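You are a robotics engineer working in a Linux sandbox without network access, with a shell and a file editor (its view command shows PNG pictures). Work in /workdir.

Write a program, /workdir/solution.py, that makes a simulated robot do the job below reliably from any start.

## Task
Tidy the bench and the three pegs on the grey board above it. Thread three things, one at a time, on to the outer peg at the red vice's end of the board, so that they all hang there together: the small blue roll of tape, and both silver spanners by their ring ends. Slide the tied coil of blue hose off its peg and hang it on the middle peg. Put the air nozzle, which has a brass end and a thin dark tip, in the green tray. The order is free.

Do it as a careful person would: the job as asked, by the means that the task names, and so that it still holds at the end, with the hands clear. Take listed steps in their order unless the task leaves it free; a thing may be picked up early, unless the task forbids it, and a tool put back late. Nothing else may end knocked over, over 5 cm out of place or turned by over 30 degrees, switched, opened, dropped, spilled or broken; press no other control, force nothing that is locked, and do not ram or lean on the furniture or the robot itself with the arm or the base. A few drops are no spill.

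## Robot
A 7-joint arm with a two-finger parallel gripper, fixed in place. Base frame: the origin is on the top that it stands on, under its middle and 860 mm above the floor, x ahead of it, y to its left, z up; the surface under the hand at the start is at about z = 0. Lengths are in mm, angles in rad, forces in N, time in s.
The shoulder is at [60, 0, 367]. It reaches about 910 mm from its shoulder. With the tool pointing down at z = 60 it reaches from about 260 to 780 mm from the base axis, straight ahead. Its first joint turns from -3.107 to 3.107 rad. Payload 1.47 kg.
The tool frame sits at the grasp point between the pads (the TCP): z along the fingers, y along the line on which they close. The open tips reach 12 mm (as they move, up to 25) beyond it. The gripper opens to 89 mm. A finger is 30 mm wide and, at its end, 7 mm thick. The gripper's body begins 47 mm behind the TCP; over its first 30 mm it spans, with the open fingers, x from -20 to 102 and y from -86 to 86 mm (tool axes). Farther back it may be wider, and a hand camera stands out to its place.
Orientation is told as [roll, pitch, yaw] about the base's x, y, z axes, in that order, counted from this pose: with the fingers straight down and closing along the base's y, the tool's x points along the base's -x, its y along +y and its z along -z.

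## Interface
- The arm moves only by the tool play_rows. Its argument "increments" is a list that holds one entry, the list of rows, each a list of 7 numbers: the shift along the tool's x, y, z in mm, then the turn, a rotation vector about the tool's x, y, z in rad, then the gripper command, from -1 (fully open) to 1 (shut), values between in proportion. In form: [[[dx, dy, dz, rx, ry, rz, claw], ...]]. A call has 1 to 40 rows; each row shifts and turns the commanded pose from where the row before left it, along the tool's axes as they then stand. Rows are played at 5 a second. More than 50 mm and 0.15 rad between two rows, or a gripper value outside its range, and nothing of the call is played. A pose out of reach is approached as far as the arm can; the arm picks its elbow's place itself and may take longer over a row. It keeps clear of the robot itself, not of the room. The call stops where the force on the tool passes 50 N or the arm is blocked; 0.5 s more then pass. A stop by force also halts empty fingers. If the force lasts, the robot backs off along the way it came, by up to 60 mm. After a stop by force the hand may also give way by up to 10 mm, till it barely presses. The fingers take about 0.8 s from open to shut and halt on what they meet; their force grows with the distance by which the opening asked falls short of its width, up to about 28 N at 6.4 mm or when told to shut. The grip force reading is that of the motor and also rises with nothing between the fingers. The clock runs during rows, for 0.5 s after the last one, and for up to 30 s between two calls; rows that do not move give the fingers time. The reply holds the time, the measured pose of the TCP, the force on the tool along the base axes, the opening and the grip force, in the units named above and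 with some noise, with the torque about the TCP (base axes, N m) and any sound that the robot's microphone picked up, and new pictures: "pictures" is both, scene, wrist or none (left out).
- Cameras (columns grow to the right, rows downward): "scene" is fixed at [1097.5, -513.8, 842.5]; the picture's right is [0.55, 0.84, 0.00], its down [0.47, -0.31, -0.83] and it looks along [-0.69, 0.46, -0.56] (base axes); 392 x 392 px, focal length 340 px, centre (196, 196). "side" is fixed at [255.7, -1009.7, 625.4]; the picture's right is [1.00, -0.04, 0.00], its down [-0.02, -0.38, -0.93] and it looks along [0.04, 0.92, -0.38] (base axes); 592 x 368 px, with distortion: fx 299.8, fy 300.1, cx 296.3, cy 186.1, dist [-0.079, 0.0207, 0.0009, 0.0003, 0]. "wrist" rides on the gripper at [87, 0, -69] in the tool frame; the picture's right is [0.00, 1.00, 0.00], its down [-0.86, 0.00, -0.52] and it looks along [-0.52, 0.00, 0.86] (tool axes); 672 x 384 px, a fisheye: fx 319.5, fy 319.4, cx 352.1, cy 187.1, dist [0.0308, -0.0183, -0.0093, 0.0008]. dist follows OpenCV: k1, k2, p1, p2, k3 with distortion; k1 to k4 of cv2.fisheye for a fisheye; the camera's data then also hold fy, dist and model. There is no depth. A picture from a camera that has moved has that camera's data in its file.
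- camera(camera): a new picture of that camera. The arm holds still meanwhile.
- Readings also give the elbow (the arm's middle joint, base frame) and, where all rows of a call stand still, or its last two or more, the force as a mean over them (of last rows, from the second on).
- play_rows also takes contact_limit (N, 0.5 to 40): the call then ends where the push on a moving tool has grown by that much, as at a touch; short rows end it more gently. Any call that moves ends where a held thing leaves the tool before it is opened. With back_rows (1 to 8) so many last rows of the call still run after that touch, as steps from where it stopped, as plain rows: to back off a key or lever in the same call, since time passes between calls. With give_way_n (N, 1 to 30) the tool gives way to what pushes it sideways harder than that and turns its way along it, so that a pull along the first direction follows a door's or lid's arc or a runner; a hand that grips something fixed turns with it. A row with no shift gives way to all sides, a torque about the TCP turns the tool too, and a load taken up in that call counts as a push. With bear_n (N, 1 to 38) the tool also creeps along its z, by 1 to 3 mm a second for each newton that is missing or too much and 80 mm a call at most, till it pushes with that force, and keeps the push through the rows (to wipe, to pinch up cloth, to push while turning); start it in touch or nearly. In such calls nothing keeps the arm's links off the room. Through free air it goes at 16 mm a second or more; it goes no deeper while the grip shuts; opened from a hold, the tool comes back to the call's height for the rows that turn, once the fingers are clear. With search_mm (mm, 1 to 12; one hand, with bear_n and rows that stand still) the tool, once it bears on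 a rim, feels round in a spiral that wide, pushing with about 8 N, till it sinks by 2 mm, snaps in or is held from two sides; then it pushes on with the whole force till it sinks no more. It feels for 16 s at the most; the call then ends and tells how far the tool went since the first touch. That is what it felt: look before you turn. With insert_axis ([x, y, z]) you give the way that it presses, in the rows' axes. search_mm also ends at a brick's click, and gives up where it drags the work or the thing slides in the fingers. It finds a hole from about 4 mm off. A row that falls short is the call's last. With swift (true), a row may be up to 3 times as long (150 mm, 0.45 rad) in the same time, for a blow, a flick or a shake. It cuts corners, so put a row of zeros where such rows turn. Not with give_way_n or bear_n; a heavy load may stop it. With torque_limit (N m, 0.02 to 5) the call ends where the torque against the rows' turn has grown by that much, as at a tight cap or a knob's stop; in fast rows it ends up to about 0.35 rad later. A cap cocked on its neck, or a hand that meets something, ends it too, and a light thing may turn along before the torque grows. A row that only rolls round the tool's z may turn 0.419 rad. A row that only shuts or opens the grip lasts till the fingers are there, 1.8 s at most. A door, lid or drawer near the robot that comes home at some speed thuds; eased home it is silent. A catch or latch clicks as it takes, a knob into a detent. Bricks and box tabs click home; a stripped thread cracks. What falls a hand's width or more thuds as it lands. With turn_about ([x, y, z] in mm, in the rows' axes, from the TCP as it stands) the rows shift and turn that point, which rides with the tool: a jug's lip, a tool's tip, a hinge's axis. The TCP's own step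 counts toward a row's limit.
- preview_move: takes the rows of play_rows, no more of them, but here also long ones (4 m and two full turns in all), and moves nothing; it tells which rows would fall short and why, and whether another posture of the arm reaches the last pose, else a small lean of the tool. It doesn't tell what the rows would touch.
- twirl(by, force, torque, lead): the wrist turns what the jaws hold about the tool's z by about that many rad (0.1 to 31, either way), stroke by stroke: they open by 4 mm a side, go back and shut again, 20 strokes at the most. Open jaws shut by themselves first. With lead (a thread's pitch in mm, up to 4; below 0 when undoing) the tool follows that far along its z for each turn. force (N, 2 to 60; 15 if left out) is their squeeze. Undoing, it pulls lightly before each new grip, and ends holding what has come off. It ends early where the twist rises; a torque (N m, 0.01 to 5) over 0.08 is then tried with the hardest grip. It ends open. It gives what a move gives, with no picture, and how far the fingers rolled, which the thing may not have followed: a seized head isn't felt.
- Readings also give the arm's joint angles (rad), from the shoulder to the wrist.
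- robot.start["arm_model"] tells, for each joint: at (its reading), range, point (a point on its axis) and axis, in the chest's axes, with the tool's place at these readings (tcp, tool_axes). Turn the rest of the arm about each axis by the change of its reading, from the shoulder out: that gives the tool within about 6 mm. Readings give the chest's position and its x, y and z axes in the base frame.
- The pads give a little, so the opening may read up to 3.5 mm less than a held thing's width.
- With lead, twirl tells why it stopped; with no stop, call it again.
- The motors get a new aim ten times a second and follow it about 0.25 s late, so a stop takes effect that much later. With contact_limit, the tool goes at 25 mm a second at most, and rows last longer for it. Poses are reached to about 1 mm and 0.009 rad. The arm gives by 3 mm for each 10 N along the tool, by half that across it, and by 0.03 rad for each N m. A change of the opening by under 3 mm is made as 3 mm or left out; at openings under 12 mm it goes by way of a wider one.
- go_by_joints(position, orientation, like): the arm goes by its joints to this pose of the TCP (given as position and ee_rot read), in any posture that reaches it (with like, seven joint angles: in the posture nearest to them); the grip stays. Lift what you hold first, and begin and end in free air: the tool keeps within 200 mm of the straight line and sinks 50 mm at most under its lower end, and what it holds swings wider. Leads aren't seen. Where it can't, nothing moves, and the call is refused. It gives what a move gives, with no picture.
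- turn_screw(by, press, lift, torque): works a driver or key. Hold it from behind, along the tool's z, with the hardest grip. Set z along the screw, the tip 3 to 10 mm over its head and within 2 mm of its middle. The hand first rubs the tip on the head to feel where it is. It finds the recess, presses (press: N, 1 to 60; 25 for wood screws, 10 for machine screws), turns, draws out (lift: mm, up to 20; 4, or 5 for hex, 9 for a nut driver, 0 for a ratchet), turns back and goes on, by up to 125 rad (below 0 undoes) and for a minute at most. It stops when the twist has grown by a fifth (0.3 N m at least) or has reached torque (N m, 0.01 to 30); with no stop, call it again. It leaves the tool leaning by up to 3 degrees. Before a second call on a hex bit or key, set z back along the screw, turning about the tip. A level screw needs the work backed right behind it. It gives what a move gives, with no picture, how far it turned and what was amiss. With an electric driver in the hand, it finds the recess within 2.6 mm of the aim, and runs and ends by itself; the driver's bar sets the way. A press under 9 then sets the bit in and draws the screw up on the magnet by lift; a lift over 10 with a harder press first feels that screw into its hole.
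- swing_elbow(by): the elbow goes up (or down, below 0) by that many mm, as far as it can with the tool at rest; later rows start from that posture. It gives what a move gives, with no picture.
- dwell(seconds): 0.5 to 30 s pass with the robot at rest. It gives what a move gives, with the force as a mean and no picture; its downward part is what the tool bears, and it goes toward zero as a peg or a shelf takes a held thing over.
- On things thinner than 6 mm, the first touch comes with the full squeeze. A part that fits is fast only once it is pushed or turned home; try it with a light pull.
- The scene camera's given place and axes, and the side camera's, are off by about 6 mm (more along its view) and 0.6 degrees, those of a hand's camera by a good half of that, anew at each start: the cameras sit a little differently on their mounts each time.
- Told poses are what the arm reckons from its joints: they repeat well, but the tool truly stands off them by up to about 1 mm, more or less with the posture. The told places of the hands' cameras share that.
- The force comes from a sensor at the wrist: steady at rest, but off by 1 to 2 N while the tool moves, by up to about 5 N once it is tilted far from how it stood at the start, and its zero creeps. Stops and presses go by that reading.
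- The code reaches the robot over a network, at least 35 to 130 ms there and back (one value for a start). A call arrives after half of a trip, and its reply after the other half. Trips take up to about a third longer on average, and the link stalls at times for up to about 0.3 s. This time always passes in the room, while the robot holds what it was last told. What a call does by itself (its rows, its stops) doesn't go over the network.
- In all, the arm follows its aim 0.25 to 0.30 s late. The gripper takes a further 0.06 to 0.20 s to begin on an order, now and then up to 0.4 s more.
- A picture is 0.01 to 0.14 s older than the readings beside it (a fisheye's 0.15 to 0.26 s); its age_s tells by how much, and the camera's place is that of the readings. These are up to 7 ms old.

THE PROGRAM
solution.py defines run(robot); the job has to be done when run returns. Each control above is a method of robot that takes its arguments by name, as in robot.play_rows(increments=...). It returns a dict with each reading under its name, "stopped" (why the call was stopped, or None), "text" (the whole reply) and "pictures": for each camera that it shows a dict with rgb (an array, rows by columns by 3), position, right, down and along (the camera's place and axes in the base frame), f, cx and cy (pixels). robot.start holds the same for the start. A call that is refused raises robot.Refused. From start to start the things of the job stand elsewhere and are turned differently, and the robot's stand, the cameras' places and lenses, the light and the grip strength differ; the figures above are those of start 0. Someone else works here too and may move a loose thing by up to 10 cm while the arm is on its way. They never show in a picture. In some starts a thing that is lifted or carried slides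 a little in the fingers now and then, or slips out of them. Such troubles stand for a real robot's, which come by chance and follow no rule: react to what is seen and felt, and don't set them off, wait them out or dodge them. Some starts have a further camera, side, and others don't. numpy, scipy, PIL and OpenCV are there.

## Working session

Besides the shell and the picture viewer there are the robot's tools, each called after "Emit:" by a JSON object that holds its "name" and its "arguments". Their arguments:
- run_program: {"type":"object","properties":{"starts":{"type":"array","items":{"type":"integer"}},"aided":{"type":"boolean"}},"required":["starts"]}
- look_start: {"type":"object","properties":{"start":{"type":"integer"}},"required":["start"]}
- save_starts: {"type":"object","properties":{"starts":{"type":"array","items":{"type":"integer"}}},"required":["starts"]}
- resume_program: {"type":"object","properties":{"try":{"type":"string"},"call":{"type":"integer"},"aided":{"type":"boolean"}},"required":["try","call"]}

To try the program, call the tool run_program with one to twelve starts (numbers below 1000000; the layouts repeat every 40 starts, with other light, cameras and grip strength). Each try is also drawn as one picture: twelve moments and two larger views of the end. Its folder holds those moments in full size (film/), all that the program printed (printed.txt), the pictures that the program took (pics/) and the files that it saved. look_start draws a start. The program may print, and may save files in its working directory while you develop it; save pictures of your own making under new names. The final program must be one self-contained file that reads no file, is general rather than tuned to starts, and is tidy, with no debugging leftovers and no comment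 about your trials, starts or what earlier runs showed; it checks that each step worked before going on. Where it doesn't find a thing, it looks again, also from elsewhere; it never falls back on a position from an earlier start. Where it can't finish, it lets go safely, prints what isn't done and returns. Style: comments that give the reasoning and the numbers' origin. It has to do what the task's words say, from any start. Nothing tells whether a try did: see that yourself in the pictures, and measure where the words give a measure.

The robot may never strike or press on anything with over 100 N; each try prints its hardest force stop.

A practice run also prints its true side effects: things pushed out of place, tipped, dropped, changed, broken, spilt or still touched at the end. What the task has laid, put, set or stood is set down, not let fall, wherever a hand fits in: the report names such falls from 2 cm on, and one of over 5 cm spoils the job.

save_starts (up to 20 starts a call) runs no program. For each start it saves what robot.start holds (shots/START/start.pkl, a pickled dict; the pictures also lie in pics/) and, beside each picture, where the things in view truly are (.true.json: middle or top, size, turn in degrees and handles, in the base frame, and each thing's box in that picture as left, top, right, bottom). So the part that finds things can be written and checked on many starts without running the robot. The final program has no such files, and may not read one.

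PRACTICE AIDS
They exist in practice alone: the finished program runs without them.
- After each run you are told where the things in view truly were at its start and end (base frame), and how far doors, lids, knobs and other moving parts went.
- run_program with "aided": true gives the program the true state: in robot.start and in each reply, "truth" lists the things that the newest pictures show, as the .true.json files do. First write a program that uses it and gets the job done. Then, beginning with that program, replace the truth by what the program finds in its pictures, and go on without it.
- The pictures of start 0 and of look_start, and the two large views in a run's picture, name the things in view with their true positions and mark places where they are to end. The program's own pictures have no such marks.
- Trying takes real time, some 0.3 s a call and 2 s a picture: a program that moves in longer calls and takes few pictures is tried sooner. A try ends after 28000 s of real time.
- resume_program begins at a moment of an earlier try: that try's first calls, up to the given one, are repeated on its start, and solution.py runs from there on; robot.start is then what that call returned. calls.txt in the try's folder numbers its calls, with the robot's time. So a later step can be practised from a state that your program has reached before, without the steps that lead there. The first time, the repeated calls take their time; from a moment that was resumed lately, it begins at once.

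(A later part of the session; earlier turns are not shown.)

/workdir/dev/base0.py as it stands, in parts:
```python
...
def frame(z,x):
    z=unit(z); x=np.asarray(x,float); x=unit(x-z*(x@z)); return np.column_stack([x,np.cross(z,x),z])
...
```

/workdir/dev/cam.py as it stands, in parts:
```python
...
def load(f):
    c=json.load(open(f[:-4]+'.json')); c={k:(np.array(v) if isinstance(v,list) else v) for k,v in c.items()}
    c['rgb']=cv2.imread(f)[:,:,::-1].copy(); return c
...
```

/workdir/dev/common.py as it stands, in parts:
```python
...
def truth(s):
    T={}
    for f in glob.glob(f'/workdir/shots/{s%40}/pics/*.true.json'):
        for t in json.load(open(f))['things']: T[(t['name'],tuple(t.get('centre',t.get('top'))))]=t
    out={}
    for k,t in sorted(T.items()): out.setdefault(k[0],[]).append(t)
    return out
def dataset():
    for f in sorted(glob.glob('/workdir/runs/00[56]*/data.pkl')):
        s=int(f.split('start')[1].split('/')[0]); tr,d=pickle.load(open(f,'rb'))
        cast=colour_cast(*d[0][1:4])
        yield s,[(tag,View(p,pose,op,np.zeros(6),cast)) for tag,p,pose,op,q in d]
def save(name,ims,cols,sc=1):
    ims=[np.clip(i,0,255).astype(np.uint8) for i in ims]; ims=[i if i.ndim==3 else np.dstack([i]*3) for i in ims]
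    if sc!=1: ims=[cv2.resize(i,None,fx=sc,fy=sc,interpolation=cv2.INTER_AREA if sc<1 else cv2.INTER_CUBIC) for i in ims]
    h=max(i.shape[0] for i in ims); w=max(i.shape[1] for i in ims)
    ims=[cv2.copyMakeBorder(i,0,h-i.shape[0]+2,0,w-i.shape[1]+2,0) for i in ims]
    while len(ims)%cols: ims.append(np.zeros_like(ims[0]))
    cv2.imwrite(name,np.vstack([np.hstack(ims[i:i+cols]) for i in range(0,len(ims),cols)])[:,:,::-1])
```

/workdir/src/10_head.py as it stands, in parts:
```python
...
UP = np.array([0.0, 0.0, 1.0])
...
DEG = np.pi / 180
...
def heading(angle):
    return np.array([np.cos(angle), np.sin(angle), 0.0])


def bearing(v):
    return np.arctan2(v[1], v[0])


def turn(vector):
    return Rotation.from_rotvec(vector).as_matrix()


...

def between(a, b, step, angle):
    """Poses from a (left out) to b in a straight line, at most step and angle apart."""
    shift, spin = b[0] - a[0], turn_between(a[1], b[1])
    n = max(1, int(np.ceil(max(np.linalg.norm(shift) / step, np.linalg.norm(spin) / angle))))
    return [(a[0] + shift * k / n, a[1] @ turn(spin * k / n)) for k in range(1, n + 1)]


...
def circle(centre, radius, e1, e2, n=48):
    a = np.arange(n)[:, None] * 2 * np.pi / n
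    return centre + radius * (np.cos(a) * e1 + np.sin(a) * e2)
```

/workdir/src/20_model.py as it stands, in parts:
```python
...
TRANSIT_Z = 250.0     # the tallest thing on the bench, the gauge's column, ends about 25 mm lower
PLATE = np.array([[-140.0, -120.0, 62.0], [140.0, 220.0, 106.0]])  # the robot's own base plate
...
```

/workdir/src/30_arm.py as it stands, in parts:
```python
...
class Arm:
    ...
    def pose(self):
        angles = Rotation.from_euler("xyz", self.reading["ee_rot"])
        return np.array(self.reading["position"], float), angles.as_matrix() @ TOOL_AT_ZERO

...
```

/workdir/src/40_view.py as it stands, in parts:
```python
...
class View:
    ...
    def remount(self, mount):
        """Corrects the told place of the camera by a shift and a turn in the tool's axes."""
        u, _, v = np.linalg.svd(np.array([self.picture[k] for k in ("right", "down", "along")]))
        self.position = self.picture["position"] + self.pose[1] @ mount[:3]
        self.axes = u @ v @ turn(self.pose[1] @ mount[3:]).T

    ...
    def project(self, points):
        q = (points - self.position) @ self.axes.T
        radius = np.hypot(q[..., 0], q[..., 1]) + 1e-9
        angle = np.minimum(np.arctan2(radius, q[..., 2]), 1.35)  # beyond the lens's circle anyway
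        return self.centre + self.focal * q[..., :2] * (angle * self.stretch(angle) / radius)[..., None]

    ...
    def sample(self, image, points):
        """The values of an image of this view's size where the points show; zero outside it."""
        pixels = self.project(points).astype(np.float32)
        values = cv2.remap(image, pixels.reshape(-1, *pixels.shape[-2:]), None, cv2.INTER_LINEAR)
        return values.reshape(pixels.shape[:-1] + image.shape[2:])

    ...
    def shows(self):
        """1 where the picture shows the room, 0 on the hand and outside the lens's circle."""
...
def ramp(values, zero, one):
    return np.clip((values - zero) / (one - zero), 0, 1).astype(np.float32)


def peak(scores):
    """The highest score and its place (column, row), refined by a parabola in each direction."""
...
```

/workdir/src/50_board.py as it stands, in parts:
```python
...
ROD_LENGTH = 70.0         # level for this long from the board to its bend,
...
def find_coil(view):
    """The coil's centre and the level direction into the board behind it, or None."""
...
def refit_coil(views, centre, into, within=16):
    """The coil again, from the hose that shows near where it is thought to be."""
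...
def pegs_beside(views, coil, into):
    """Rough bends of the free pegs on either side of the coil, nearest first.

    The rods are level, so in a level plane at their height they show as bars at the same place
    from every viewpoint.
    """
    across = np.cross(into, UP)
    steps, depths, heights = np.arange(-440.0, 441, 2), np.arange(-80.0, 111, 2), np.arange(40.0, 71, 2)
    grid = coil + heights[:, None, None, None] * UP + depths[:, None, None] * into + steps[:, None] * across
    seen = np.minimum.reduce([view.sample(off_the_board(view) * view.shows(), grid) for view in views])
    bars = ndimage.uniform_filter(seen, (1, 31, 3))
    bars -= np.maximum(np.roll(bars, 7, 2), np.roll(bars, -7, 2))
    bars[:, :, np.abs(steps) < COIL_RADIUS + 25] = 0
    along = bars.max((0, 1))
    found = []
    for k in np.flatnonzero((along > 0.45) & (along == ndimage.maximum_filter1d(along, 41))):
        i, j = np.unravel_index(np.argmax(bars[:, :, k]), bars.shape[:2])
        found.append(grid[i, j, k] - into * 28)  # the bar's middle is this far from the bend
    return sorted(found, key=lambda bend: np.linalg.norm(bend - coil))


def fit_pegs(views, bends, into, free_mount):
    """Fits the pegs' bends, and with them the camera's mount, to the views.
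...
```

View /workdir/dev/a.png

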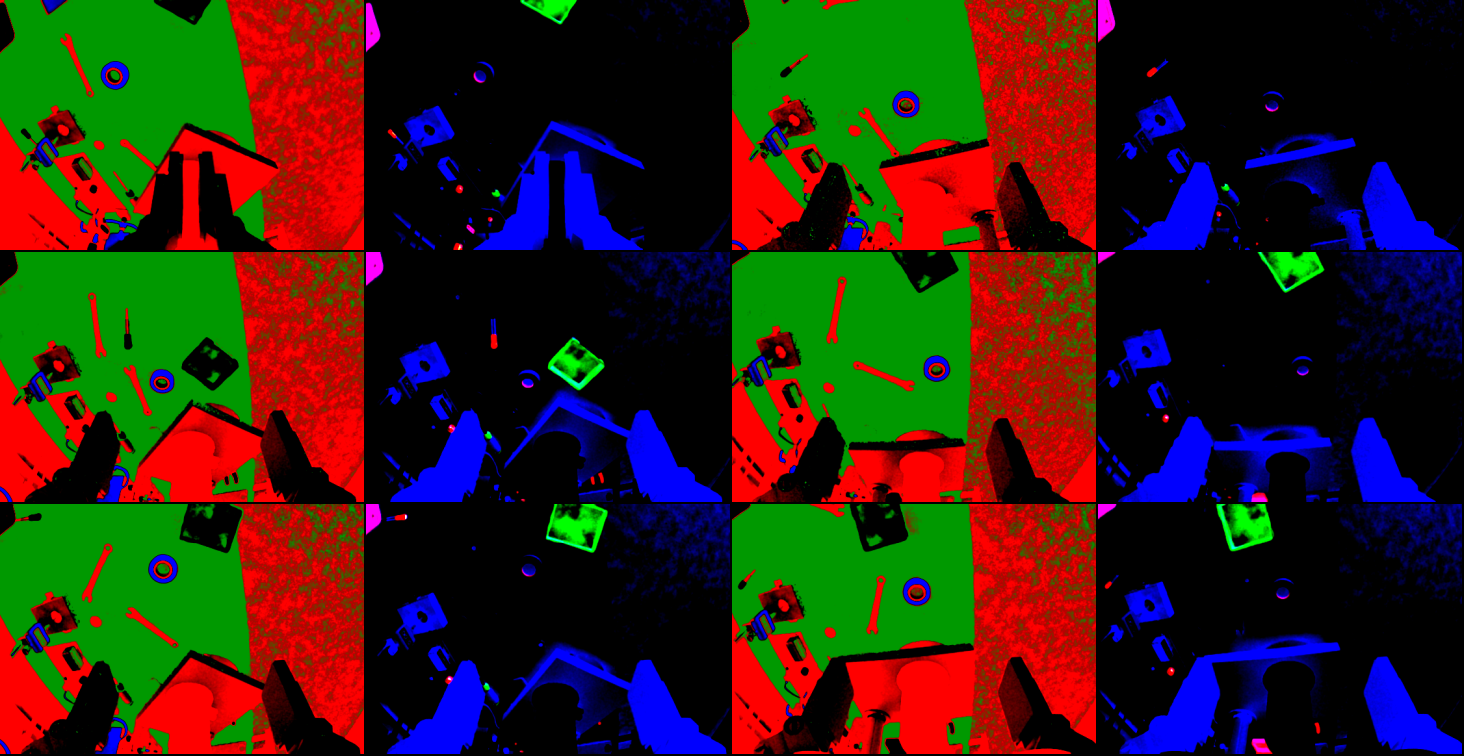

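```bash
cd /workdir; cat > dev/t.py <<'EOF'
exec(open('dev/common.py').read())
acc={}
xs=np.arange(-100,100.1,.25); ys=np.arange(-70,70.1,.25); X,Y=np.meshgrid(xs,ys)
sizes=set()
for s in range(40):
    for k,L in truth(s).items():
        for t in L: sizes.add((k,tuple(t['size'])))
print(sorted(sizes))
M={}
for s,V in dataset():
    T=truth(s)
    B=[v for t,v in V if t=='board']; c,into=find_coil(B[0]); c,into,q=refit_coil(B,c,into,25)
    pg=pegs_beside(B,c,into)
    P=[v for t,v in V if t in('peg','board','pre')]
    b,into,m,off=fit_pegs(B,pg[:2],into,False); b,into,m,off=fit_pegs(P,b,into,True); M[s]=m
    for tag,v in V:
        if tag!='bench': continue
        v.remount(m)
        for name,z in (('spanner',6),('brass air nozzle',8),('insulating tape',19),('green pass tray',30)):
            for t in T.get(name,[]):
                c=np.array(t['centre']); c[2]=z; h=heading(t['yaw']*DEG)
                if np.linalg.norm((c-v.position)[:2])>260: continue
                G=c+X[...,None]*h+Y[...,None]*np.cross(UP,h)
                w=v.sample(v.shows(),G)[...,None]; im=v.sample(v.rgb,G)
                if w.mean()<.9: continue
                # align by the not-bench centroid
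                e=(abs(v.sample(v.green,G)-.155)>.07)|(abs(v.sample(v.blue,G)-.08)>.25)
                lab,n=ndimage.label(e); 
                if n==0: continue
                k=np.argmax(np.bincount(lab[e]));cy,cx=ndimage.center_of_mass(lab==k)
                a=acc.setdefault(name,[]); a.append((im,cx,cy))
pickle.dump(M,open('dev/mounts.pkl','wb'))
out=[]
for k,a in acc.items():
    c=np.array([x[1:] for x in a]); m=np.median(c,0); print(k,len(a),(m-[400,280])/4,np.median(abs(c-m),0)/4)
    im=np.mean([cv2.warpAffine(x[0],np.array([[1,0,m[0]-x[1]],[0,1,m[1]-x[2]]]),(801,561),borderMode=1) for x in a if np.linalg.norm(np.array(x[1:])-m)<30],0)*1.3
    for g in range(0,801,40): im[::4,g]=255*(g%200==0)
    for g in range(0,561,40): im[g,::4]=255*((g-280)%200==0)
    out.append(im)
save('dev/a.png',[out[0][160:400],out[1][160:400],out[2],out[3]] if 0 else out,2,0.85); print(list(acc))
EOF
python3 dev/t.py
```

```text
Traceback (most recent call last):
  File "/workdir/dev/t.py", line 7, in <module>
    for t in L: sizes.add((k,tuple(t['size'])))
                                   ~^^^^^^^^
KeyError: 'size'
```

View /workdir/dev/a.png

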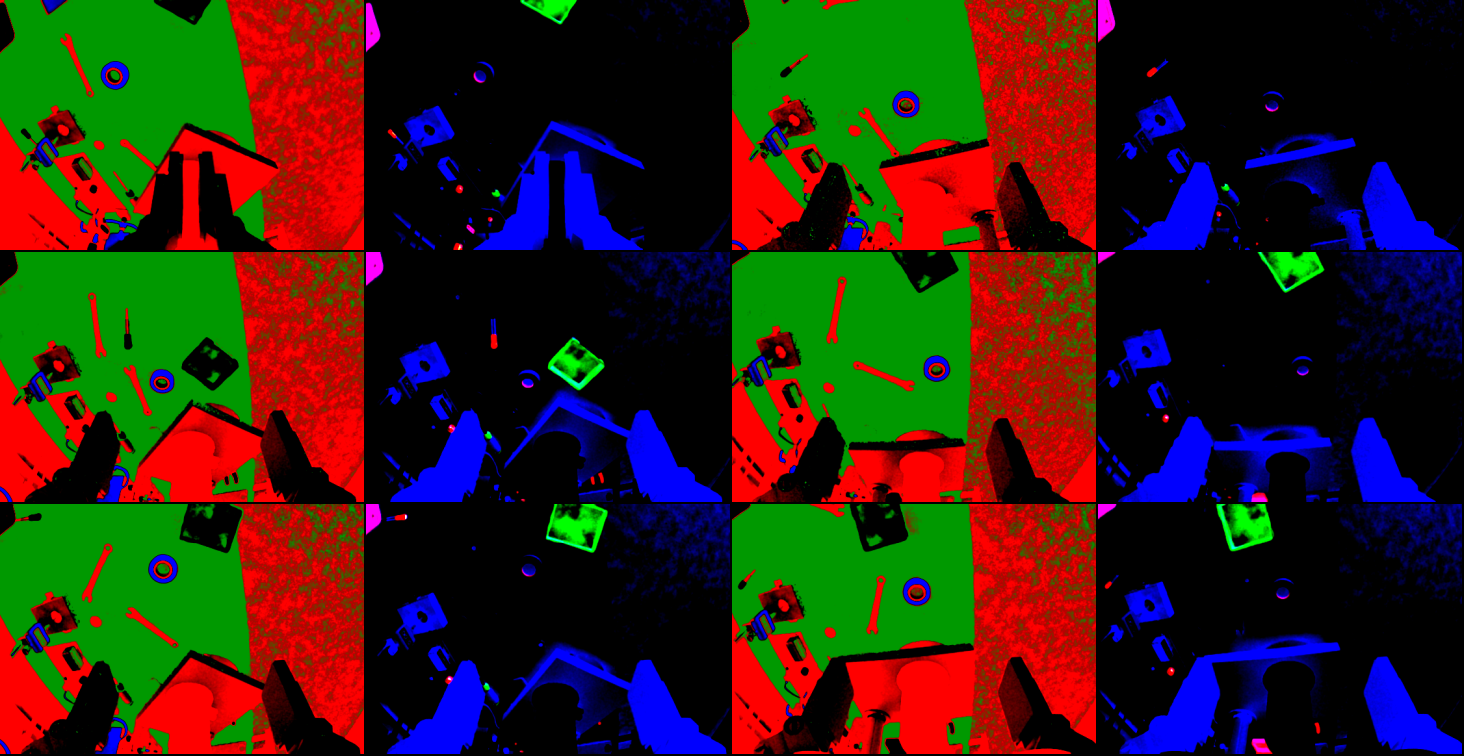

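```bash
cd /workdir; sed -i "s/tuple(t\['size'\])/tuple(t.get('size',()))/" dev/t.py; python3 dev/t.py
```

```text
[('brass air nozzle', (100.0, 16.0, 18.0)), ('gauge plunger', ()), ('green pass tray', (110.0, 100.0, 30.0)), ('insulating tape', (62.0, 62.0, 19.0)), ('middle peg', (8.0, 70.0)), ('red air valve lever', ()), ('right peg', (8.0, 70.0)), ('spanner', (174.0, 30.0, 9.0)), ('tied hose coil', (131.0, 131.0, 8.0))]
green pass tray 10 [ 1.42 -1.19] [1.83 1.86]
insulating tape 11 [-0.95  1.39] [1.54 1.03]
spanner 28 [ 4.18 -1.06] [2.92 1.69]
brass air nozzle 7 [-11.98   1.93] [1.1  2.11]
['green pass tray', 'insulating tape', 'spanner', 'brass air nozzle']
```

View /workdir/dev/a.png

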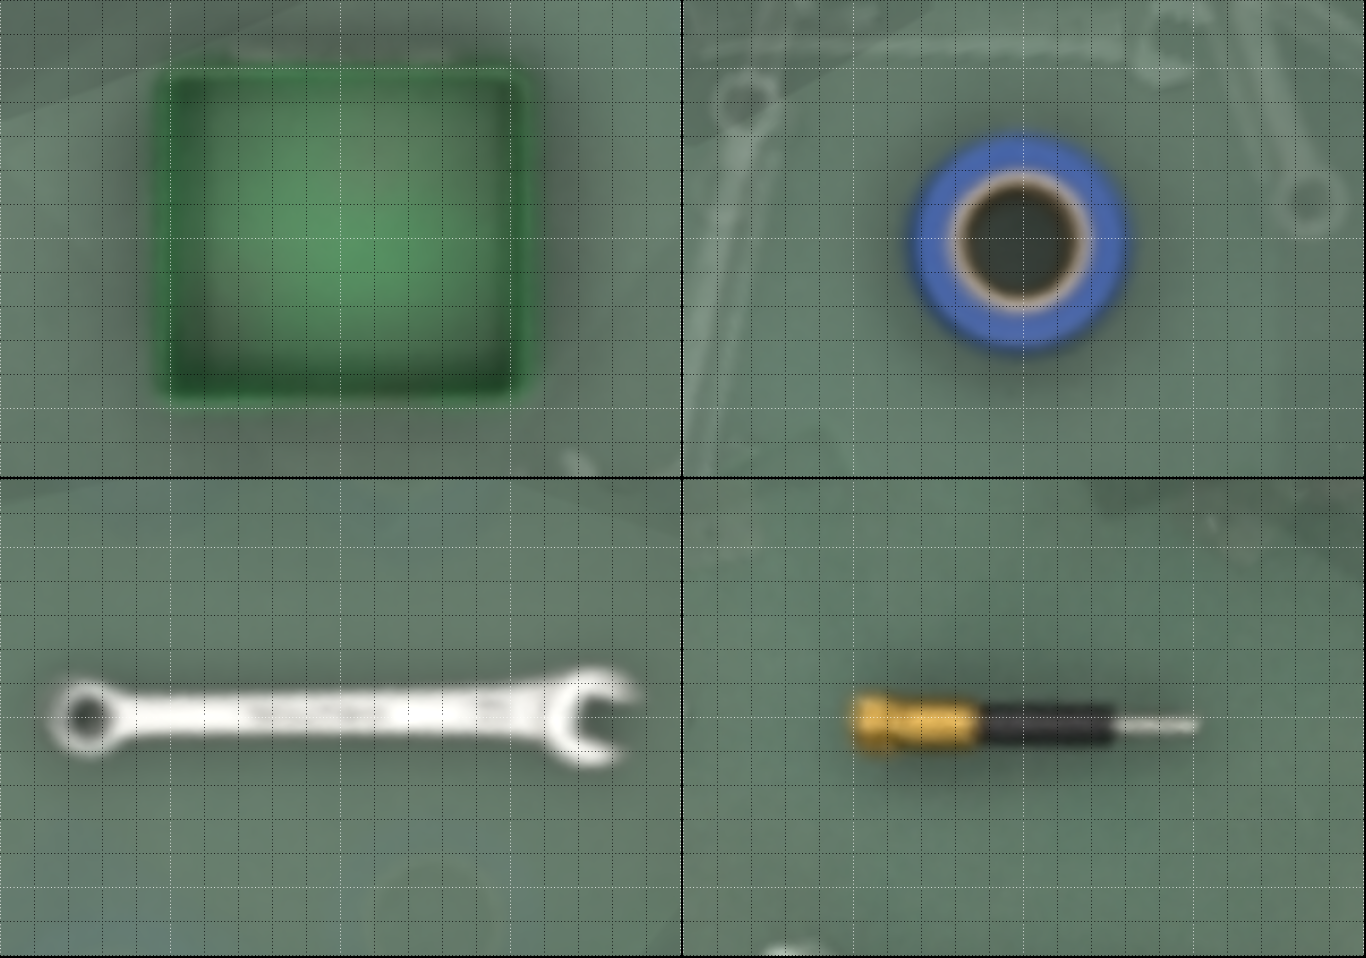

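```bash
cd /workdir; cat > src/60_bench.py <<'EOF'

# ------------------------------------------------------------- finding the things on the bench

BENCH_HUE = (0.155, 0.08)  # the greenness and blueness of the bench's mat
RING_X = 74.4              # from a spanner's middle to the middle of its ring
RING_RADII = (6.9, 10.6)
TAPE_RADII = (16.0, 20.0, 31.0)  # its bore, its card core, its outside


def material(view, name):
    """How much each pixel looks like that material, from 0 to 1; the limits lie between the things' hues."""
    green, blue = view.green - BENCH_HUE[0], view.blue - BENCH_HUE[1]
    if name.startswith("not "):
        return 1 - material(view, name[4:])
    if name == "bare":
        return material(view, "green") * ramp(green, 0.14, 0.08)
    return {"green": lambda: ramp(green, -0.09, -0.04) * ramp(np.abs(blue), 0.25, 0.12),
            "tray": lambda: ramp(green, 0.04, 0.12) * ramp(np.abs(blue), 0.35, 0.2),
            "grey": lambda: ramp(green, -0.04, -0.11) * ramp(np.abs(blue + 0.1), 0.4, 0.25),
            "blue": lambda: ramp(blue, 0.2, 0.4),
            "brass": lambda: ramp(blue, -0.25, -0.5) * ramp(green, -0.45, -0.3),
            "red": lambda: ramp(green, -0.45, -0.6) * ramp(blue, -0.5, -0.8)}[name]()


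def bar(x, y, start, end, half_width):
    """The distance from a bar along x, below zero inside it; the outlines below are such distances."""
    return np.maximum(np.maximum(start - x, x - end), np.abs(y) - half_width)


def annulus(x, y, inner, outer):
    return np.abs(np.hypot(x, y) - (inner + outer) / 2) - (outer - inner) / 2


def spanner_outline(x, y):
    head = np.maximum(np.hypot(x + 73.5, y) - 14.5, -bar(x, y, -100, -70, 6.5))
    return np.minimum.reduce([annulus(x - RING_X, y, *RING_RADII), head, bar(x, y, -66, 66, 6.3 - x / 55)])


def tape_outline(x, y):
    return np.hypot(x, y) - TAPE_RADII[2]


def nozzle_outline(x, y):
    return np.minimum.reduce([bar(x, y, 38, 50, 8), bar(x, y, -27, 40, 6), bar(x, y, -51, 0, 2)])


def tray_outline(x, y):
    return bar(x, y, -55, 55, 50)


def round_about(outline, near, far):
    return lambda x, y: np.maximum(near - outline(x, y), outline(x, y) - far)


class Shape:
    """A kind of thing as it lies: x runs along it, toward a spanner's ring or the nozzle's brass end.

    Each part is (material, outline, heights); it looks the same again after a turn by period.
    """

    def __init__(self, name, outline, radius, thickness, period, parts):
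        self.name, self.outline, self.radius, self.thickness = name, outline, radius, thickness
        self.period, self.parts = period, parts

    def spheres(self):
        """Spheres that cover it, in its own frame."""
        size = max(self.thickness / 2, 7)
        x, y = np.mgrid[-self.radius:self.radius + 1:size, -2 * size:2.1 * size:size].reshape(2, -1)
        return np.array([(u, v, self.thickness / 2, size) for u, v in zip(x, y) if self.outline(u, v) < 0])


SPANNER = Shape("spanner", spanner_outline, 98, 9, 2 * np.pi, [
    ("grey", spanner_outline, [6]), ("green", round_about(spanner_outline, 1, 7), [6])])
TAPE = Shape("tape", tape_outline, 48, 19, 0, [
    ("blue", lambda x, y: annulus(x, y, *TAPE_RADII[1:]), [19]),
    ("not blue", lambda x, y: annulus(x, y, 10, TAPE_RADII[1]), [19]),
    ("not blue", round_about(tape_outline, 3, 12), [0, 19])])
NOZZLE = Shape("nozzle", nozzle_outline, 62, 16, 2 * np.pi, [
    ("brass", lambda x, y: bar(x, y, 13, 50, 6), [9]), ("grey", lambda x, y: bar(x, y, -27, 11, 5), [8]),
    ("green", round_about(nozzle_outline, 2, 9), [8])])
TRAY = Shape("tray", tray_outline, 86, 30, np.pi, [
    ("tray", round_about(tray_outline, -12, 0), [2, 30]), ("not tray", round_about(tray_outline, 0, 10), [2, 30])])


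def lying(position, yaw):
    """The frame of a thing that lies on the bench."""
    return np.array([position[0], position[1], 0.0]), turn(UP * yaw)


def in_sight(view, points):
    """1 where the points are in the picture and hidden neither by the hand nor by the robot's plate."""
    seen = view.sample(view.shows(), points)
    for z in PLATE[:, 2]:
        share = (z - points[..., 2:]) / (view.position[2] - points[..., 2:] + 1e-6)
        xy = (points + (view.position - points) * share)[..., :2]
        seen[(xy > PLATE[0, :2]).all(-1) & (xy < PLATE[1, :2]).all(-1) & (np.abs(share[..., 0] - 0.5) < 0.5)] = 0
    return seen


def shape_scores(view, shape, frame, reach, pitch, angles):
    """How well the shape fits, by angle, y and x about that frame: the product of its parts' fits."""
    half = int(shape.radius / pitch)
    steps = np.arange(-half - int(reach / pitch), half + int(reach / pitch) + 1) * pitch
    grid = frame[0] + steps[:, None, None] * frame[1][:, 1] + steps[:, None] * frame[1][:, 0]
    x, y = np.meshgrid(*[np.arange(-half, half + 1) * pitch] * 2)
    scores = 1
    for name, outline, heights in shape.parts:
        planes = np.array([grid + z * frame[1][:, 2] for z in heights])
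        # A tall thing stands only where it shows at its foot and at its top; what is hidden counts half.
        image = 0.5 + (view.sample(material(view, name), planes) - 0.5) * in_sight(view, planes)
        image = image.max(0) if name.startswith("not ") else image.min(0)
        masks = [ramp(outline(x * np.cos(a) + y * np.sin(a), y * np.cos(a) - x * np.sin(a)), pitch / 2, -pitch / 2)
                 for a in angles]
        scores = scores * np.array([cv2.matchTemplate(image, mask / mask.sum(), cv2.TM_CCORR) for mask in masks])
    return scores


def refine(view, shape, frame, reach=10):
    """The shape's score and frame, found within that reach and 8 degrees of the given one."""
    angles = np.arange(-8, 9, 2) * DEG if shape.period else np.zeros(1)
    scores = shape_scores(view, shape, frame, reach, 1.0, angles)
    _, (k, _) = peak(scores.max((1, 2))[None])
    score, place = peak(scores[int(round(k))])
    angle = np.interp(k, np.arange(len(angles)), angles)
    return score, (frame[0] + frame[1][:, :2] @ (place - reach), frame[1] @ turn(UP * angle))


def find_lying(view, shape, near=None, reach=520):
    """The things of that shape on the bench as (score, frame), best first."""
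    origin = lying(view.position if near is None else near, 0)
    angles = np.arange(0, shape.period + 1e-3, 6 * DEG)
    scores = shape_scores(view, shape, origin, reach, 3.0, angles)
    best, found = scores.max(0), []
    places = np.argwhere((best > 0.35) & (best == ndimage.maximum_filter(best, 21)))
    for row, column in sorted(places, key=lambda place: -best[tuple(place)])[:4]:
        position = origin[0][:2] + 3.0 * (np.array([column, row]) - len(best) // 2)
        found.append(refine(view, shape, lying(position, angles[scores[:, row, column].argmax()])))
    return sorted([f for f in found if f[0] > 0.35], key=lambda f: -f[0])
EOF
cat > dev/t.py <<'EOF'
exec(open('dev/common.py').read())
M=pickle.load(open('dev/mounts.pkl','rb'))
names={'spanner':'spanner','tape':'insulating tape','nozzle':'brass air nozzle','tray':'green pass tray'}
tt=0;n=0
for s,V in dataset():
    T=truth(s); print('start',s)
    for sh in (SPANNER,TAPE,NOZZLE,TRAY):
        o=[]
        for tag,v in V:
            if tag!='bench': continue
            v.remount(M[s]); t0=time.time(); F=find_lying(v,sh); tt+=time.time()-t0
            w=[]
            for sc,f in F:
                t=min(T[names[sh.name]],key=lambda t:np.linalg.norm((t['centre']-f[0])[:2]),default=None) if names[sh.name] in T else None
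                d=np.linalg.norm((t['centre']-f[0])[:2]) if t else 999
                a=((bearing(f[1][:,0])/DEG-t['yaw']-180+180)%360-180) if t else 0
                if sh is TRAY: a=(a+90)%180-90
                w.append('%.0f'%(sc*100)+('F!' if d>25 else '' if d<7 else 'd%.0f'%d)+('a%.0f'%a if sh.period and d<=25 and abs(a)>3 else ''))
            o.append(','.join(w) or '-')
        print('  ',sh.name,' | '.join(o),end='')
    print(); n+=5
print(tt/n)
EOF
python3 dev/t.py
```

```text
start 34
   spanner 66,51F!,46F!,43F! | 63d14a179,48F!,46F!,39d17a172 | 75,68a179,50F!,46F! | 73,53F!,48F!,47F! | 78,65a178,44F!,43F!   tape - | 83 | 85,39F!,36F!,36F! | 87 | 85,41F!,38F!,36F!   nozzle 76 | - | 47 | - | -   tray 73 | 75 | 81 | 47,37F!,37F! | 37F!
start 11
   spanner 79,70,47F!,45F! | 78,60,45F!,40F! | 75,74,47F!,47F! | 63,46F!,44F!,44F! | 79,76,47F!,47F!   tape 75 | 82 | 83 | 85 | 86,46F!,41F!,38F!   nozzle 77 | 77 | 79 | 80 | -   tray 85 | 86 | 46,37F! | - | 76,37F!
start 26
   spanner 70,66,46F!,46F! | 69,53d25,44F!,41F! | 74,69,47F!,46F! | 78,56a176,44F!,43F! | 74,74,48F!,46F!   tape 81 | 82 | 84,38F! | 83,55F! | 87,45F!,37F!,37F!   nozzle 77 | 77 | 82 | 83 | 81   tray - | 79,37F! | 83,37F! | 84,37F! | 75
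start 27
   spanner 77,51F!,46F!,45F! | 50F!,47F!,46F!,37F! | 81,78,45F!,45F! | 79,77,53F!,48F! | 78,77,51F!,47F!   tape - | - | 85 | 88,40F!,38F! | 87   nozzle 84 | - | 74 | - | 37F!,37d16a-16   tray 67,37F! | 37F!,37F! | 80,35F! | 75 | 79
start 28
   spanner 65,60,47F!,44F! | 70,52F!,42F!,38F! | 74,64,48F!,45F! | 65,56a179,48F!,46F! | 75,51a-178,45F!,44F!   tape 83 | 85 | 87,39F!,38F! | 89,57F! | 87,38F!,37F!,37F!   nozzle 81 | 64d10a-4 | - | 62a-6 | -   tray 72 | 86 | 74,37F! | 35F! | 71,37F!
start 29
   spanner 63,62,49F!,47F! | 75,60d7,43F!,42F! | 67d9,62,48F!,47F! | 77,57,47F!,44F! | 74,74,44F!,42F!   tape 63,36F! | 77,41F! | 77,38F!,37F! | 79,48F! | 83,40F!,39F!,38F!   nozzle - | - | - | - | -   tray 81 | 90 | 83 | 59 | 74,37F!
start 39
   spanner 64,56d7,47F!,46F! | 64,47F!,44F!,41F! | 63,63a179,48F!,47F! | 60,60F!,47F!,45F! | 74,65,44F!,44F!   tape 83 | 84 | 84,40F!,39F!,38F! | 87,54F! | 84,41F!,36F!,36F!   nozzle 78 | 49 | 66 | - | -   tray 74 | 82 | 87,37F! | - | 69d9,37F!,37F!
start 4
   spanner 71,58d9a176,47F!,46F! | 74,53F!,44F!,44F! | 73,67,48F!,47F! | 77,64,46F!,43F! | 79,73,47F!,44F!   tape 82 | 82 | 85,38F! | 86,55F! | 86,45F!,37F!,37F!   nozzle 81 | 67 | - | 63 | -   tray 58d8 | 82,37F! | 87,37F! | 71,37F! | 81
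start 7
   spanner 74,46F!,46F!,45F! | 70,59,45F!,44F! | 80,70,48F!,47F! | 80,71,45F!,44F! | 78,67,47F!,46F!   tape - | 81 | 84,36F! | 85,55F! | 87,45F!,37F!,37F!   nozzle 74 | 66 | - | 71 | -   tray 83 | 85,37F! | 83,37F! | 37F! | 79
start 8
   spanner 61a177,58d9a174,46F!,45F! | 69,67d13,44F!,39F! | 68,47,46F!,46F! | 75,48a3,48F!,45F! | 61a176,60,46F!,44F!   tape 83 | 85 | 86,38F! | 87,57F! | 88,40F!,38F!,37F!   nozzle 83 | 78 | - | 76 | -   tray 89 | 88 | 86,37F! | 66 | 86,37F!
start 9
   spanner 81,73,47F!,46F! | 80,65,49F!,39F! | 80,73,48F!,47F! | 77,62d17,51F!,45F! | 84,77,45F!,45F!   tape 80 | 83 | 84,40F!,39F!,37F! | 87,57F! | 87,40F!,36F!,35F!   nozzle 74 | 78 | - | 74 | -   tray 79 | 89 | 84 | 43a-90 | 74,37F!,37F!,37F!
1.3230966091156007
```

```bash
cd /workdir; python3 - <<'EOF'
import re
p='src/60_bench.py'; s=open(p).read()
s=s.replace('''def round_about(outline, near, far):
    return lambda x, y: np.maximum(near - outline(x, y), outline(x, y) - far)
''','''def round_about(outline, near, far, side=0):
    """A band along an outline; with a side, only on its left (1) or right (-1)."""
    return lambda x, y: np.maximum.reduce([near - outline(x, y), outline(x, y) - far, -side * y - 9 * (side == 0)])
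''')
s=s.replace('''("grey", spanner_outline, [6]), ("green", round_about(spanner_outline, 1, 7), [6])])''','''("grey", spanner_outline, [6]), ("green", round_about(spanner_outline, 1.5, 8, 1), [6]),
    ("green", round_about(spanner_outline, 1.5, 8, -1), [6])])''')
s=s.replace("best > 0.35","best > 0.25").replace("f[0] > 0.35","f[0] > 0.3")
open(p,'w').write(s)
EOF
sed -i 's/for sh in (SPANNER,TAPE,NOZZLE,TRAY)/for sh in (SPANNER,)/; s/; print(.start.,s)/; print(s,end="")/' dev/t.py; python3 dev/t.py
cat > dev/t2.py <<'EOF'
exec(open('dev/common.py').read())
M=pickle.load(open('dev/mounts.pkl','rb'))
ims=[]
for s,V in dataset():
    if s not in (34,39,8,28): continue
    T=truth(s); t=min(T['spanner'],key=lambda t:np.linalg.norm(t['centre']))
    for v in [v for tag,v in V if tag=='bench'][2:]:
        v.remount(M[s]); X,Y=np.meshgrid(np.arange(-110,110,1.),np.arange(-40,40,1.)); h=-heading(t['yaw']*DEG)
        G=np.array([*t['centre'][:2],6])+X[...,None]*h+Y[...,None]*np.cross(UP,h)
        ims+=[v.sample(v.rgb,G)*1.4,np.dstack([v.sample(material(v,'grey'),G),v.sample(material(v,'green'),G)*.7,1-in_sight(v,G)])*255]
save('dev/a.png',ims,6,1)
EOF
python3 dev/t2.py
```

```text
34   spanner 55,42F! | 52d16a179 | 67,59d17a179,36F!,33F! | 66,40F!,32F!,30F! | 73,54d12a178,35F!,34F!
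11   spanner 75,60,36F! | 74,48 | 69,67,33F!,32F! | 51,31,31F!,30F! | 75,70,34F!,33F!
26   spanner 61,57,33F!,32F! | 60,41F!,35F! | 67,61,33F!,31F! | 73,41F! | 67,67,35F!,34F!
27   spanner 72,38F!,35F! | 35F!,33F! | 77,73,31F!,31F! | 76,71,33F!,30F! | 75,72,33F!,30F!
28   spanner 55,47,33F! | 62,38F! | 67,54,40F!,34F! | 53,46d16a179,32F!,32F! | 69,36F!,35F!,34F!
29   spanner 52,51,32F!,32F! | 70,49 | 57d8,51,33F!,32F! | 71,45 | 68,68,33F!,32F!
39   spanner 53,44F!,31F!,30F! | 54,33F! | 53,53d16a179,39F!,32F! | 51F!,47 | 68,55,36F!,35F!
4   spanner 64,42d8a177,41F!,34F! | 67,42F! | 67,58,35F!,34F! | 71,53 | 74,67,35F!,35F!
7   spanner 68,33F!,32F!,31F! | 61,47 | 76,60,34F!,33F! | 75,63 | 73,58,35F!,31F!
8   spanner 56,44d8,39F!,37F! | 61,60 | 58,37F!,35F!,32 | 68,34a4,31F!,31F! | 53,48,45F!,36F!
9   spanner 76,67,31F!,31F! | 77,56 | 77,64,33F!,33F! | 72,54d21,31F! | 82,72,34F!,31F!
0.7372357585213402
```

View /workdir/dev/a.png

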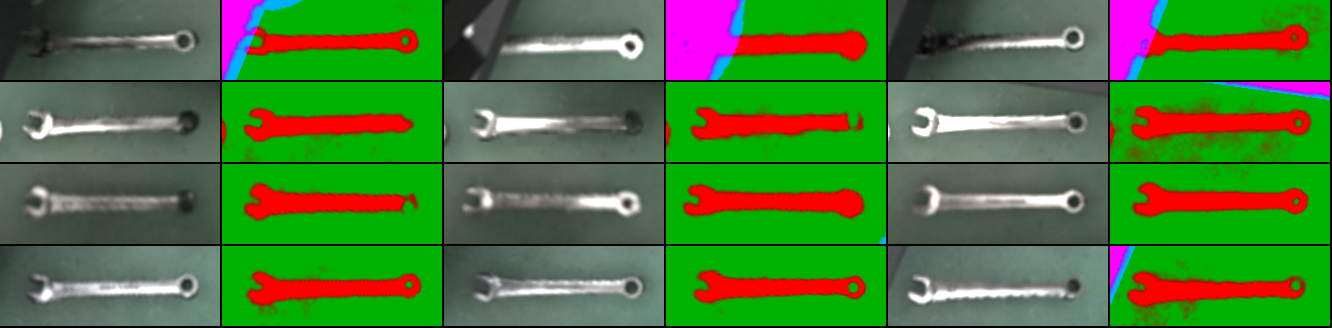

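```bash
cd /workdir; python3 - <<'EOF'
p='src/60_bench.py'; s=open(p).read()
s=s.replace('''    if name == "bare":
''','''    if name == "backdrop":  # bright things bleed their hue a pixel into the bench
        return cv2.dilate(material(view, "green"), np.ones((3, 3)))
    if name == "bare":
''')
s=s.replace('''("grey", spanner_outline, [6]), ("green", round_about(spanner_outline, 1.5, 8, 1), [6]),
    ("green", round_about(spanner_outline, 1.5, 8, -1), [6])])''','''("grey", lambda x, y: spanner_outline(x, y) + 20 * (np.abs(x) > 58), [6]),
    ("grey", lambda x, y: spanner_outline(x, y) + 20 * (np.abs(x) < 45), [6]),
    ("backdrop", round_about(spanner_outline, 1.5, 8, 1), [6]),
    ("backdrop", round_about(spanner_outline, 1.5, 8, -1), [6])])''')
s=s.replace('("green", round_about(nozzle_outline','("backdrop", round_about(nozzle_outline')
open(p,'w').write(s)
EOF
python3 dev/t.py
```

```text
34   spanner 77 | 86 | 72,62a179 | 85,47d16a179 | 92,61a178
11   spanner 83,82 | 88,79 | 80,67 | 81 | 85,77
26   spanner 91,82 | 90,72 | 87,80 | 91,79 | 87,83
27   spanner 88 | - | 91,86 | 83,81,38F!,33F! | 88,86
28   spanner 88,78,45F! | 86,54d20 | 87,75,42F! | 73,38F!,34a179 | 90,65
29   spanner 82,82 | 90,82 | 83d8,80 | 91,82,32F! | 84,81
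39   spanner 85,76d8 | 84 | 79,50d14a179 | 81,38F!,30F! | 94,88
4   spanner 79,78d8 | 90,77 | 82,82 | 88,86 | 88,80
7   spanner 88 | 88,77 | 88,85 | 90,89 | 87,57
8   spanner 79,73d8 | 88,71d12 | 87,32 | 88 | 86,72
9   spanner 93,85 | 92,68 | 93,65 | 92,41d16,35F! | 91,85
0.7757687178525058
```

```bash
cd /workdir; python3 - <<'EOF'
p='src/60_bench.py'; s=open(p).read()
old=s[s.index("        planes = np.array([grid"):s.index("    return scores\n")]
new='''        planes = np.array([grid + z * frame[1][:, 2] for z in heights])
        seen, image = in_sight(view, planes).min(0), view.sample(material(view, name), planes)
        # A tall thing stands only where it shows both at its foot and at its top.
        image = seen * (image.max(0) if name.startswith("not ") else image.min(0))
        fits = []
        for cos, sin in zip(np.cos(angles), np.sin(angles)):
            mask = ramp(outline(x * cos + y * sin, y * cos - x * sin), pitch / 2, -pitch / 2)
            match, shown = (cv2.matchTemplate(i, mask / mask.sum(), cv2.TM_CCORR) for i in (image, seen))
            fits.append((match + 0.1 * (1 - shown)) / (shown + 0.2 * (1 - shown)))  # a hidden part counts half
        scores = scores * np.array(fits)
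'''
s=s.replace(old,new)
s+='''

class Bench:
    """What may stand on the bench: the space through which no view has yet shown bare mat."""

    CELL, LAYER, REACH = 8.0, 15.0, 960.0

    def __init__(self):
        steps, heights = np.arange(-self.REACH, self.REACH, self.CELL), np.arange(3.0, TRANSIT_Z + 60, self.LAYER)
        self.points = np.stack(np.meshgrid(steps, steps, heights, indexing="ij"), -1)
        self.ground = self.points[:, :, 0]
        self.solid = self.points[..., 2] < TRANSIT_Z - 10
        self.bare = np.zeros(self.ground.shape[:2], bool)  # as the newest view of each place showed it

    def add(self, view):
        bare = cv2.erode(material(view, "bare") * view.shows(), np.ones((3, 3)))
        points = self.points[self.solid]
        pixels = np.round(view.project(points)).astype(int)
        inside = ((pixels >= 0) & (pixels < bare.shape[::-1])).all(1) & (points[:, 2] < view.position[2])
        self.solid[self.solid] = ~inside | (bare[tuple((pixels * inside[:, None]).T[::-1])] < 0.8)
        seen = in_sight(view, self.ground) > 0.9
        self.bare[seen] = view.sample(material(view, "bare"), self.ground)[seen] > 0.6

    def top(self):
        """The cells of the bench's top: the hull of the largest bare patch, as the floor has green specks."""
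        patches = ndimage.label(ndimage.binary_opening(~self.solid[:, :, 0], np.ones((5, 5))))[0]
        cells = np.argwhere(patches == 1 + np.argmax(np.bincount(patches.ravel(), minlength=2)[1:]))
        top = np.zeros(patches.shape, np.uint8)
        return top > 0 if len(cells) < 3 else cv2.fillConvexPoly(top, cv2.convexHull(cells[:, ::-1].astype(np.int32)), 1) > 0

    def clutter(self, shape=None, frame=None):
        """A function that gives the gaps of spheres to all that may stand there, but for that thing."""
        xy = self.ground[..., :2]
        counts = self.top() & self.solid[:, :, 0] & ~((xy > PLATE[0, :2] - 25) & (xy < PLATE[1, :2] + 25)).all(-1)
        if shape:
            counts &= shape.outline(*np.moveaxis((self.ground - frame[0]) @ frame[1][:, :2], -1, 0)) > 12
        solid = np.flip(np.logical_or.accumulate(np.flip(self.solid, 2), 2), 2) & counts[..., None]
        size = np.array([self.CELL, self.CELL, self.LAYER])
        solid[0, 0, 0] = True  # the distances need something to be counted from
        distance = ndimage.distance_transform_edt(~solid, size) - ndimage.distance_transform_edt(solid, size)
        return lambda centres, radii: ndimage.map_coordinates(
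            distance, np.moveaxis((centres - self.points[0, 0, 0]) / size, -1, 0), order=1, mode="nearest") - radii

    def free_places(self, radius):
        """Points of the bench with that much bare mat all round, or the roomiest that there are."""
        room = ndimage.distance_transform_edt(self.bare & self.top(), self.CELL)[::4, ::4]
        return self.ground[::4, ::4][room >= min(radius, 0.8 * room.max())]
'''
open(p,'w').write(s)

p='src/50_board.py'; s=open(p).read()
s=s.replace("into * 28)","into * 42)")
s+='''

class Board:
    """The bends of the three pegs, the coil's own first, and the level direction into the board."""

    def __init__(self, bends, into):
        self.bends, self.into = np.array(bends), into
        self.across = np.cross(into, UP) * np.sign(np.cross(into, UP) @ (bends[-1] - bends[0]))

    def gaps(self, centres, near):
        """Distances to the board and its pegs; unless near, also to all that may hang on them."""
        axes = np.column_stack([self.across, self.into, UP])
        points, pegs = (centres - self.bends[0]) @ axes, (self.bends - self.bends[0]) @ axes
        # An air line comes down about 200 mm beyond the coil's peg and 30 mm before the bends.
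        gaps = [np.hypot(np.maximum(points[..., 0] + 170, 0), np.maximum(-60 - points[..., 1], 0))]
        if near:
            boxes = [(peg + [-3, -15, -3], peg + [3, ROD_LENGTH, 12]) for peg in pegs]
        else:
            boxes = [([-75, -15, -175], pegs[-1] + [75, ROD_LENGTH, 20])]
        gaps += [np.linalg.norm(points - np.clip(points, *box), axis=-1) for box in boxes]
        return np.minimum.reduce(gaps + [(ROD_LENGTH if near else 30) - points[..., 1]])
'''
open(p,'w').write(s)

p='src/10_head.py'; s=open(p).read()
s=s.replace('''def between(a, b, step''','''def compose(a, b):
    """The pose b, given in the frame a, in the frame that a is given in; a pose is (position, axes)."""
    return a[0] + a[1] @ b[0], a[1] @ b[1]


def invert(pose):
    return -pose[1].T @ pose[0], pose[1].T


def moved(pose, shift):
    return pose[0] + shift, pose[1]


def between(a, b, step''')
open(p,'w').write(s)
EOF
python3 dev/t.py
cat > dev/t2.py <<'EOF'
exec(open('dev/common.py').read())
M=pickle.load(open('dev/mounts.pkl','rb'))
ims=[]
for s,V in dataset():
    if s not in (34,4,29,26,27,11): continue
    b=Bench(); t0=time.time()
    for v in [v for tag,v in V if tag=='bench']: v.remount(M[s]); b.add(v)
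    t1=time.time(); c=b.clutter(); print(t1-t0,time.time()-t1)
    g=c(b.points,0); h=(g<0).sum(2)*15
    im=cv2.applyColorMap(h.astype(np.uint8),cv2.COLORMAP_JET)[:,:,::-1].copy(); im[h==0]=60; im[(h==0)&b.top()]=140
    for p in b.free_places(100): im[tuple(((p[:2]+960)/8).round().astype(int))]=255
    for k,L in truth(s).items():
        for t in L:
            p=t.get('centre',t.get('top')); cv2.circle(im,tuple(((np.array(p[1::-1])+960)/8).round().astype(int)),2,(255,0,255),-1)
    ims.append(im[60:][::-1,::-1])
save('dev/a.png',ims,3,2)
EOF
python3 dev/t2.py
```

```text
34   spanner 88 | 86,42d9a176 | 82,81,35F! | 85,68a180,35F!,35F! | 92,73
11   spanner 83,82,34F! | 88,79 | 82,80,44F! | 81,41,39F!,32F! | 85,79,37F!
26   spanner 91,82 | 90,72 | 87,80,31F! | 91,79,31F! | 87,83,37F!,35F!
27   spanner 88,39F! | 40F!,37F! | 91,86,37F!,36F! | 87,83,38F!,33F! | 88,86
28   spanner 88,78,45F! | 86,64d14 | 87,75,42F!,31F! | 73,67,38F!,35F! | 90,65
29   spanner 82,82 | 90,82,37F! | 83d8,80 | 91,82,32F! | 84,81
39   spanner 85,76d8 | 84 | 79,68,34F!,33F! | 81,67,30F! | 94,88,34F!
4   spanner 79,78d8,33F! | 90,77,35F! | 82,82,37F! | 88,86,36F!,32F! | 88,80,37F!,36F!
7   spanner 88,39F! | 88,77 | 89,88,37F!,35F! | 90,89 | 87,80,36F!,34F!
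8   spanner 79,73d8 | 88,71d12 | 87,62,32F!,32F! | 88,51,36F!,36F! | 86,72
9   spanner 93,85 | 92,75 | 93,84,37F!,37F! | 92,70,35F!,32F! | 91,85
1.313241923939098
0.54201340675354 0.18168854713439941
0.5292994976043701 0.19473862648010254
0.48703527450561523 0.20500421524047852
0.5063564777374268 0.19411063194274902
0.480165958404541 0.18101954460144043
0.47020649909973145 0.18252873420715332
```

View /workdir/dev/a.png

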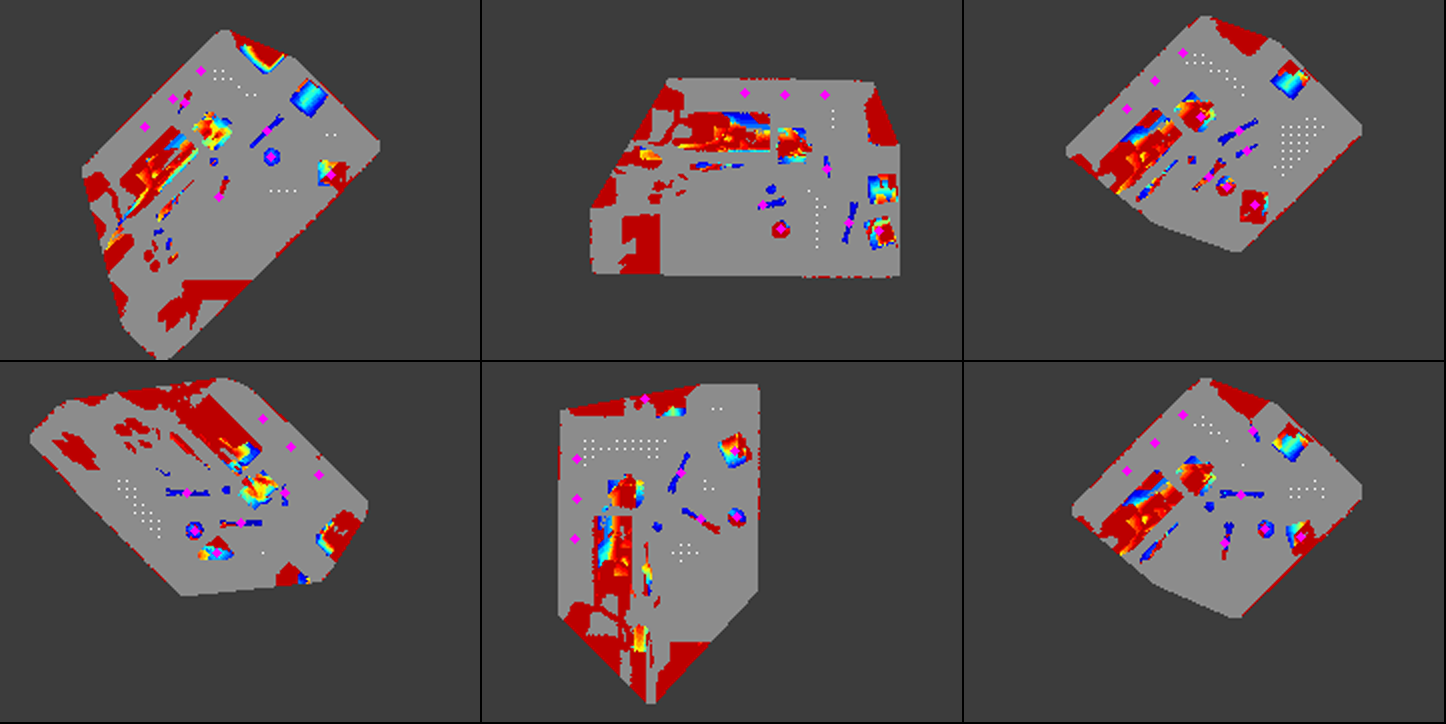

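```bash
cd /workdir; python3 - <<'EOF'
p='src/60_bench.py'; s=open(p).read()
s=s.replace('''        solid = np.flip(np.logical_or.accumulate(np.flip(self.solid, 2), 2), 2) & counts[..., None]
''','''        solid = self.solid & counts[..., None]
        # Space that was only ever seen against the floor floats; real things rise from the top.
        solid = ndimage.binary_propagation(solid & (self.points[..., 2] < self.LAYER), np.ones((3, 3, 3)), solid)
        solid = np.flip(np.logical_or.accumulate(np.flip(solid, 2), 2), 2)
''')
s=s.replace('''        top = np.zeros(patches.shape, np.uint8)
        return top > 0 if len(cells) < 3 else cv2.fillConvexPoly(top, cv2.convexHull(cells[:, ::-1].astype(np.int32)), 1) > 0
''','''        top = np.zeros(patches.shape, np.uint8)
        if len(cells):
            cv2.fillConvexPoly(top, cv2.convexHull(cells[:, ::-1].astype(np.int32)), 1)
        return ndimage.binary_erosion(top, iterations=3)
''')
open(p,'w').write(s)
EOF
python3 dev/t2.py >/dev/null
```

```text
(no output)
```

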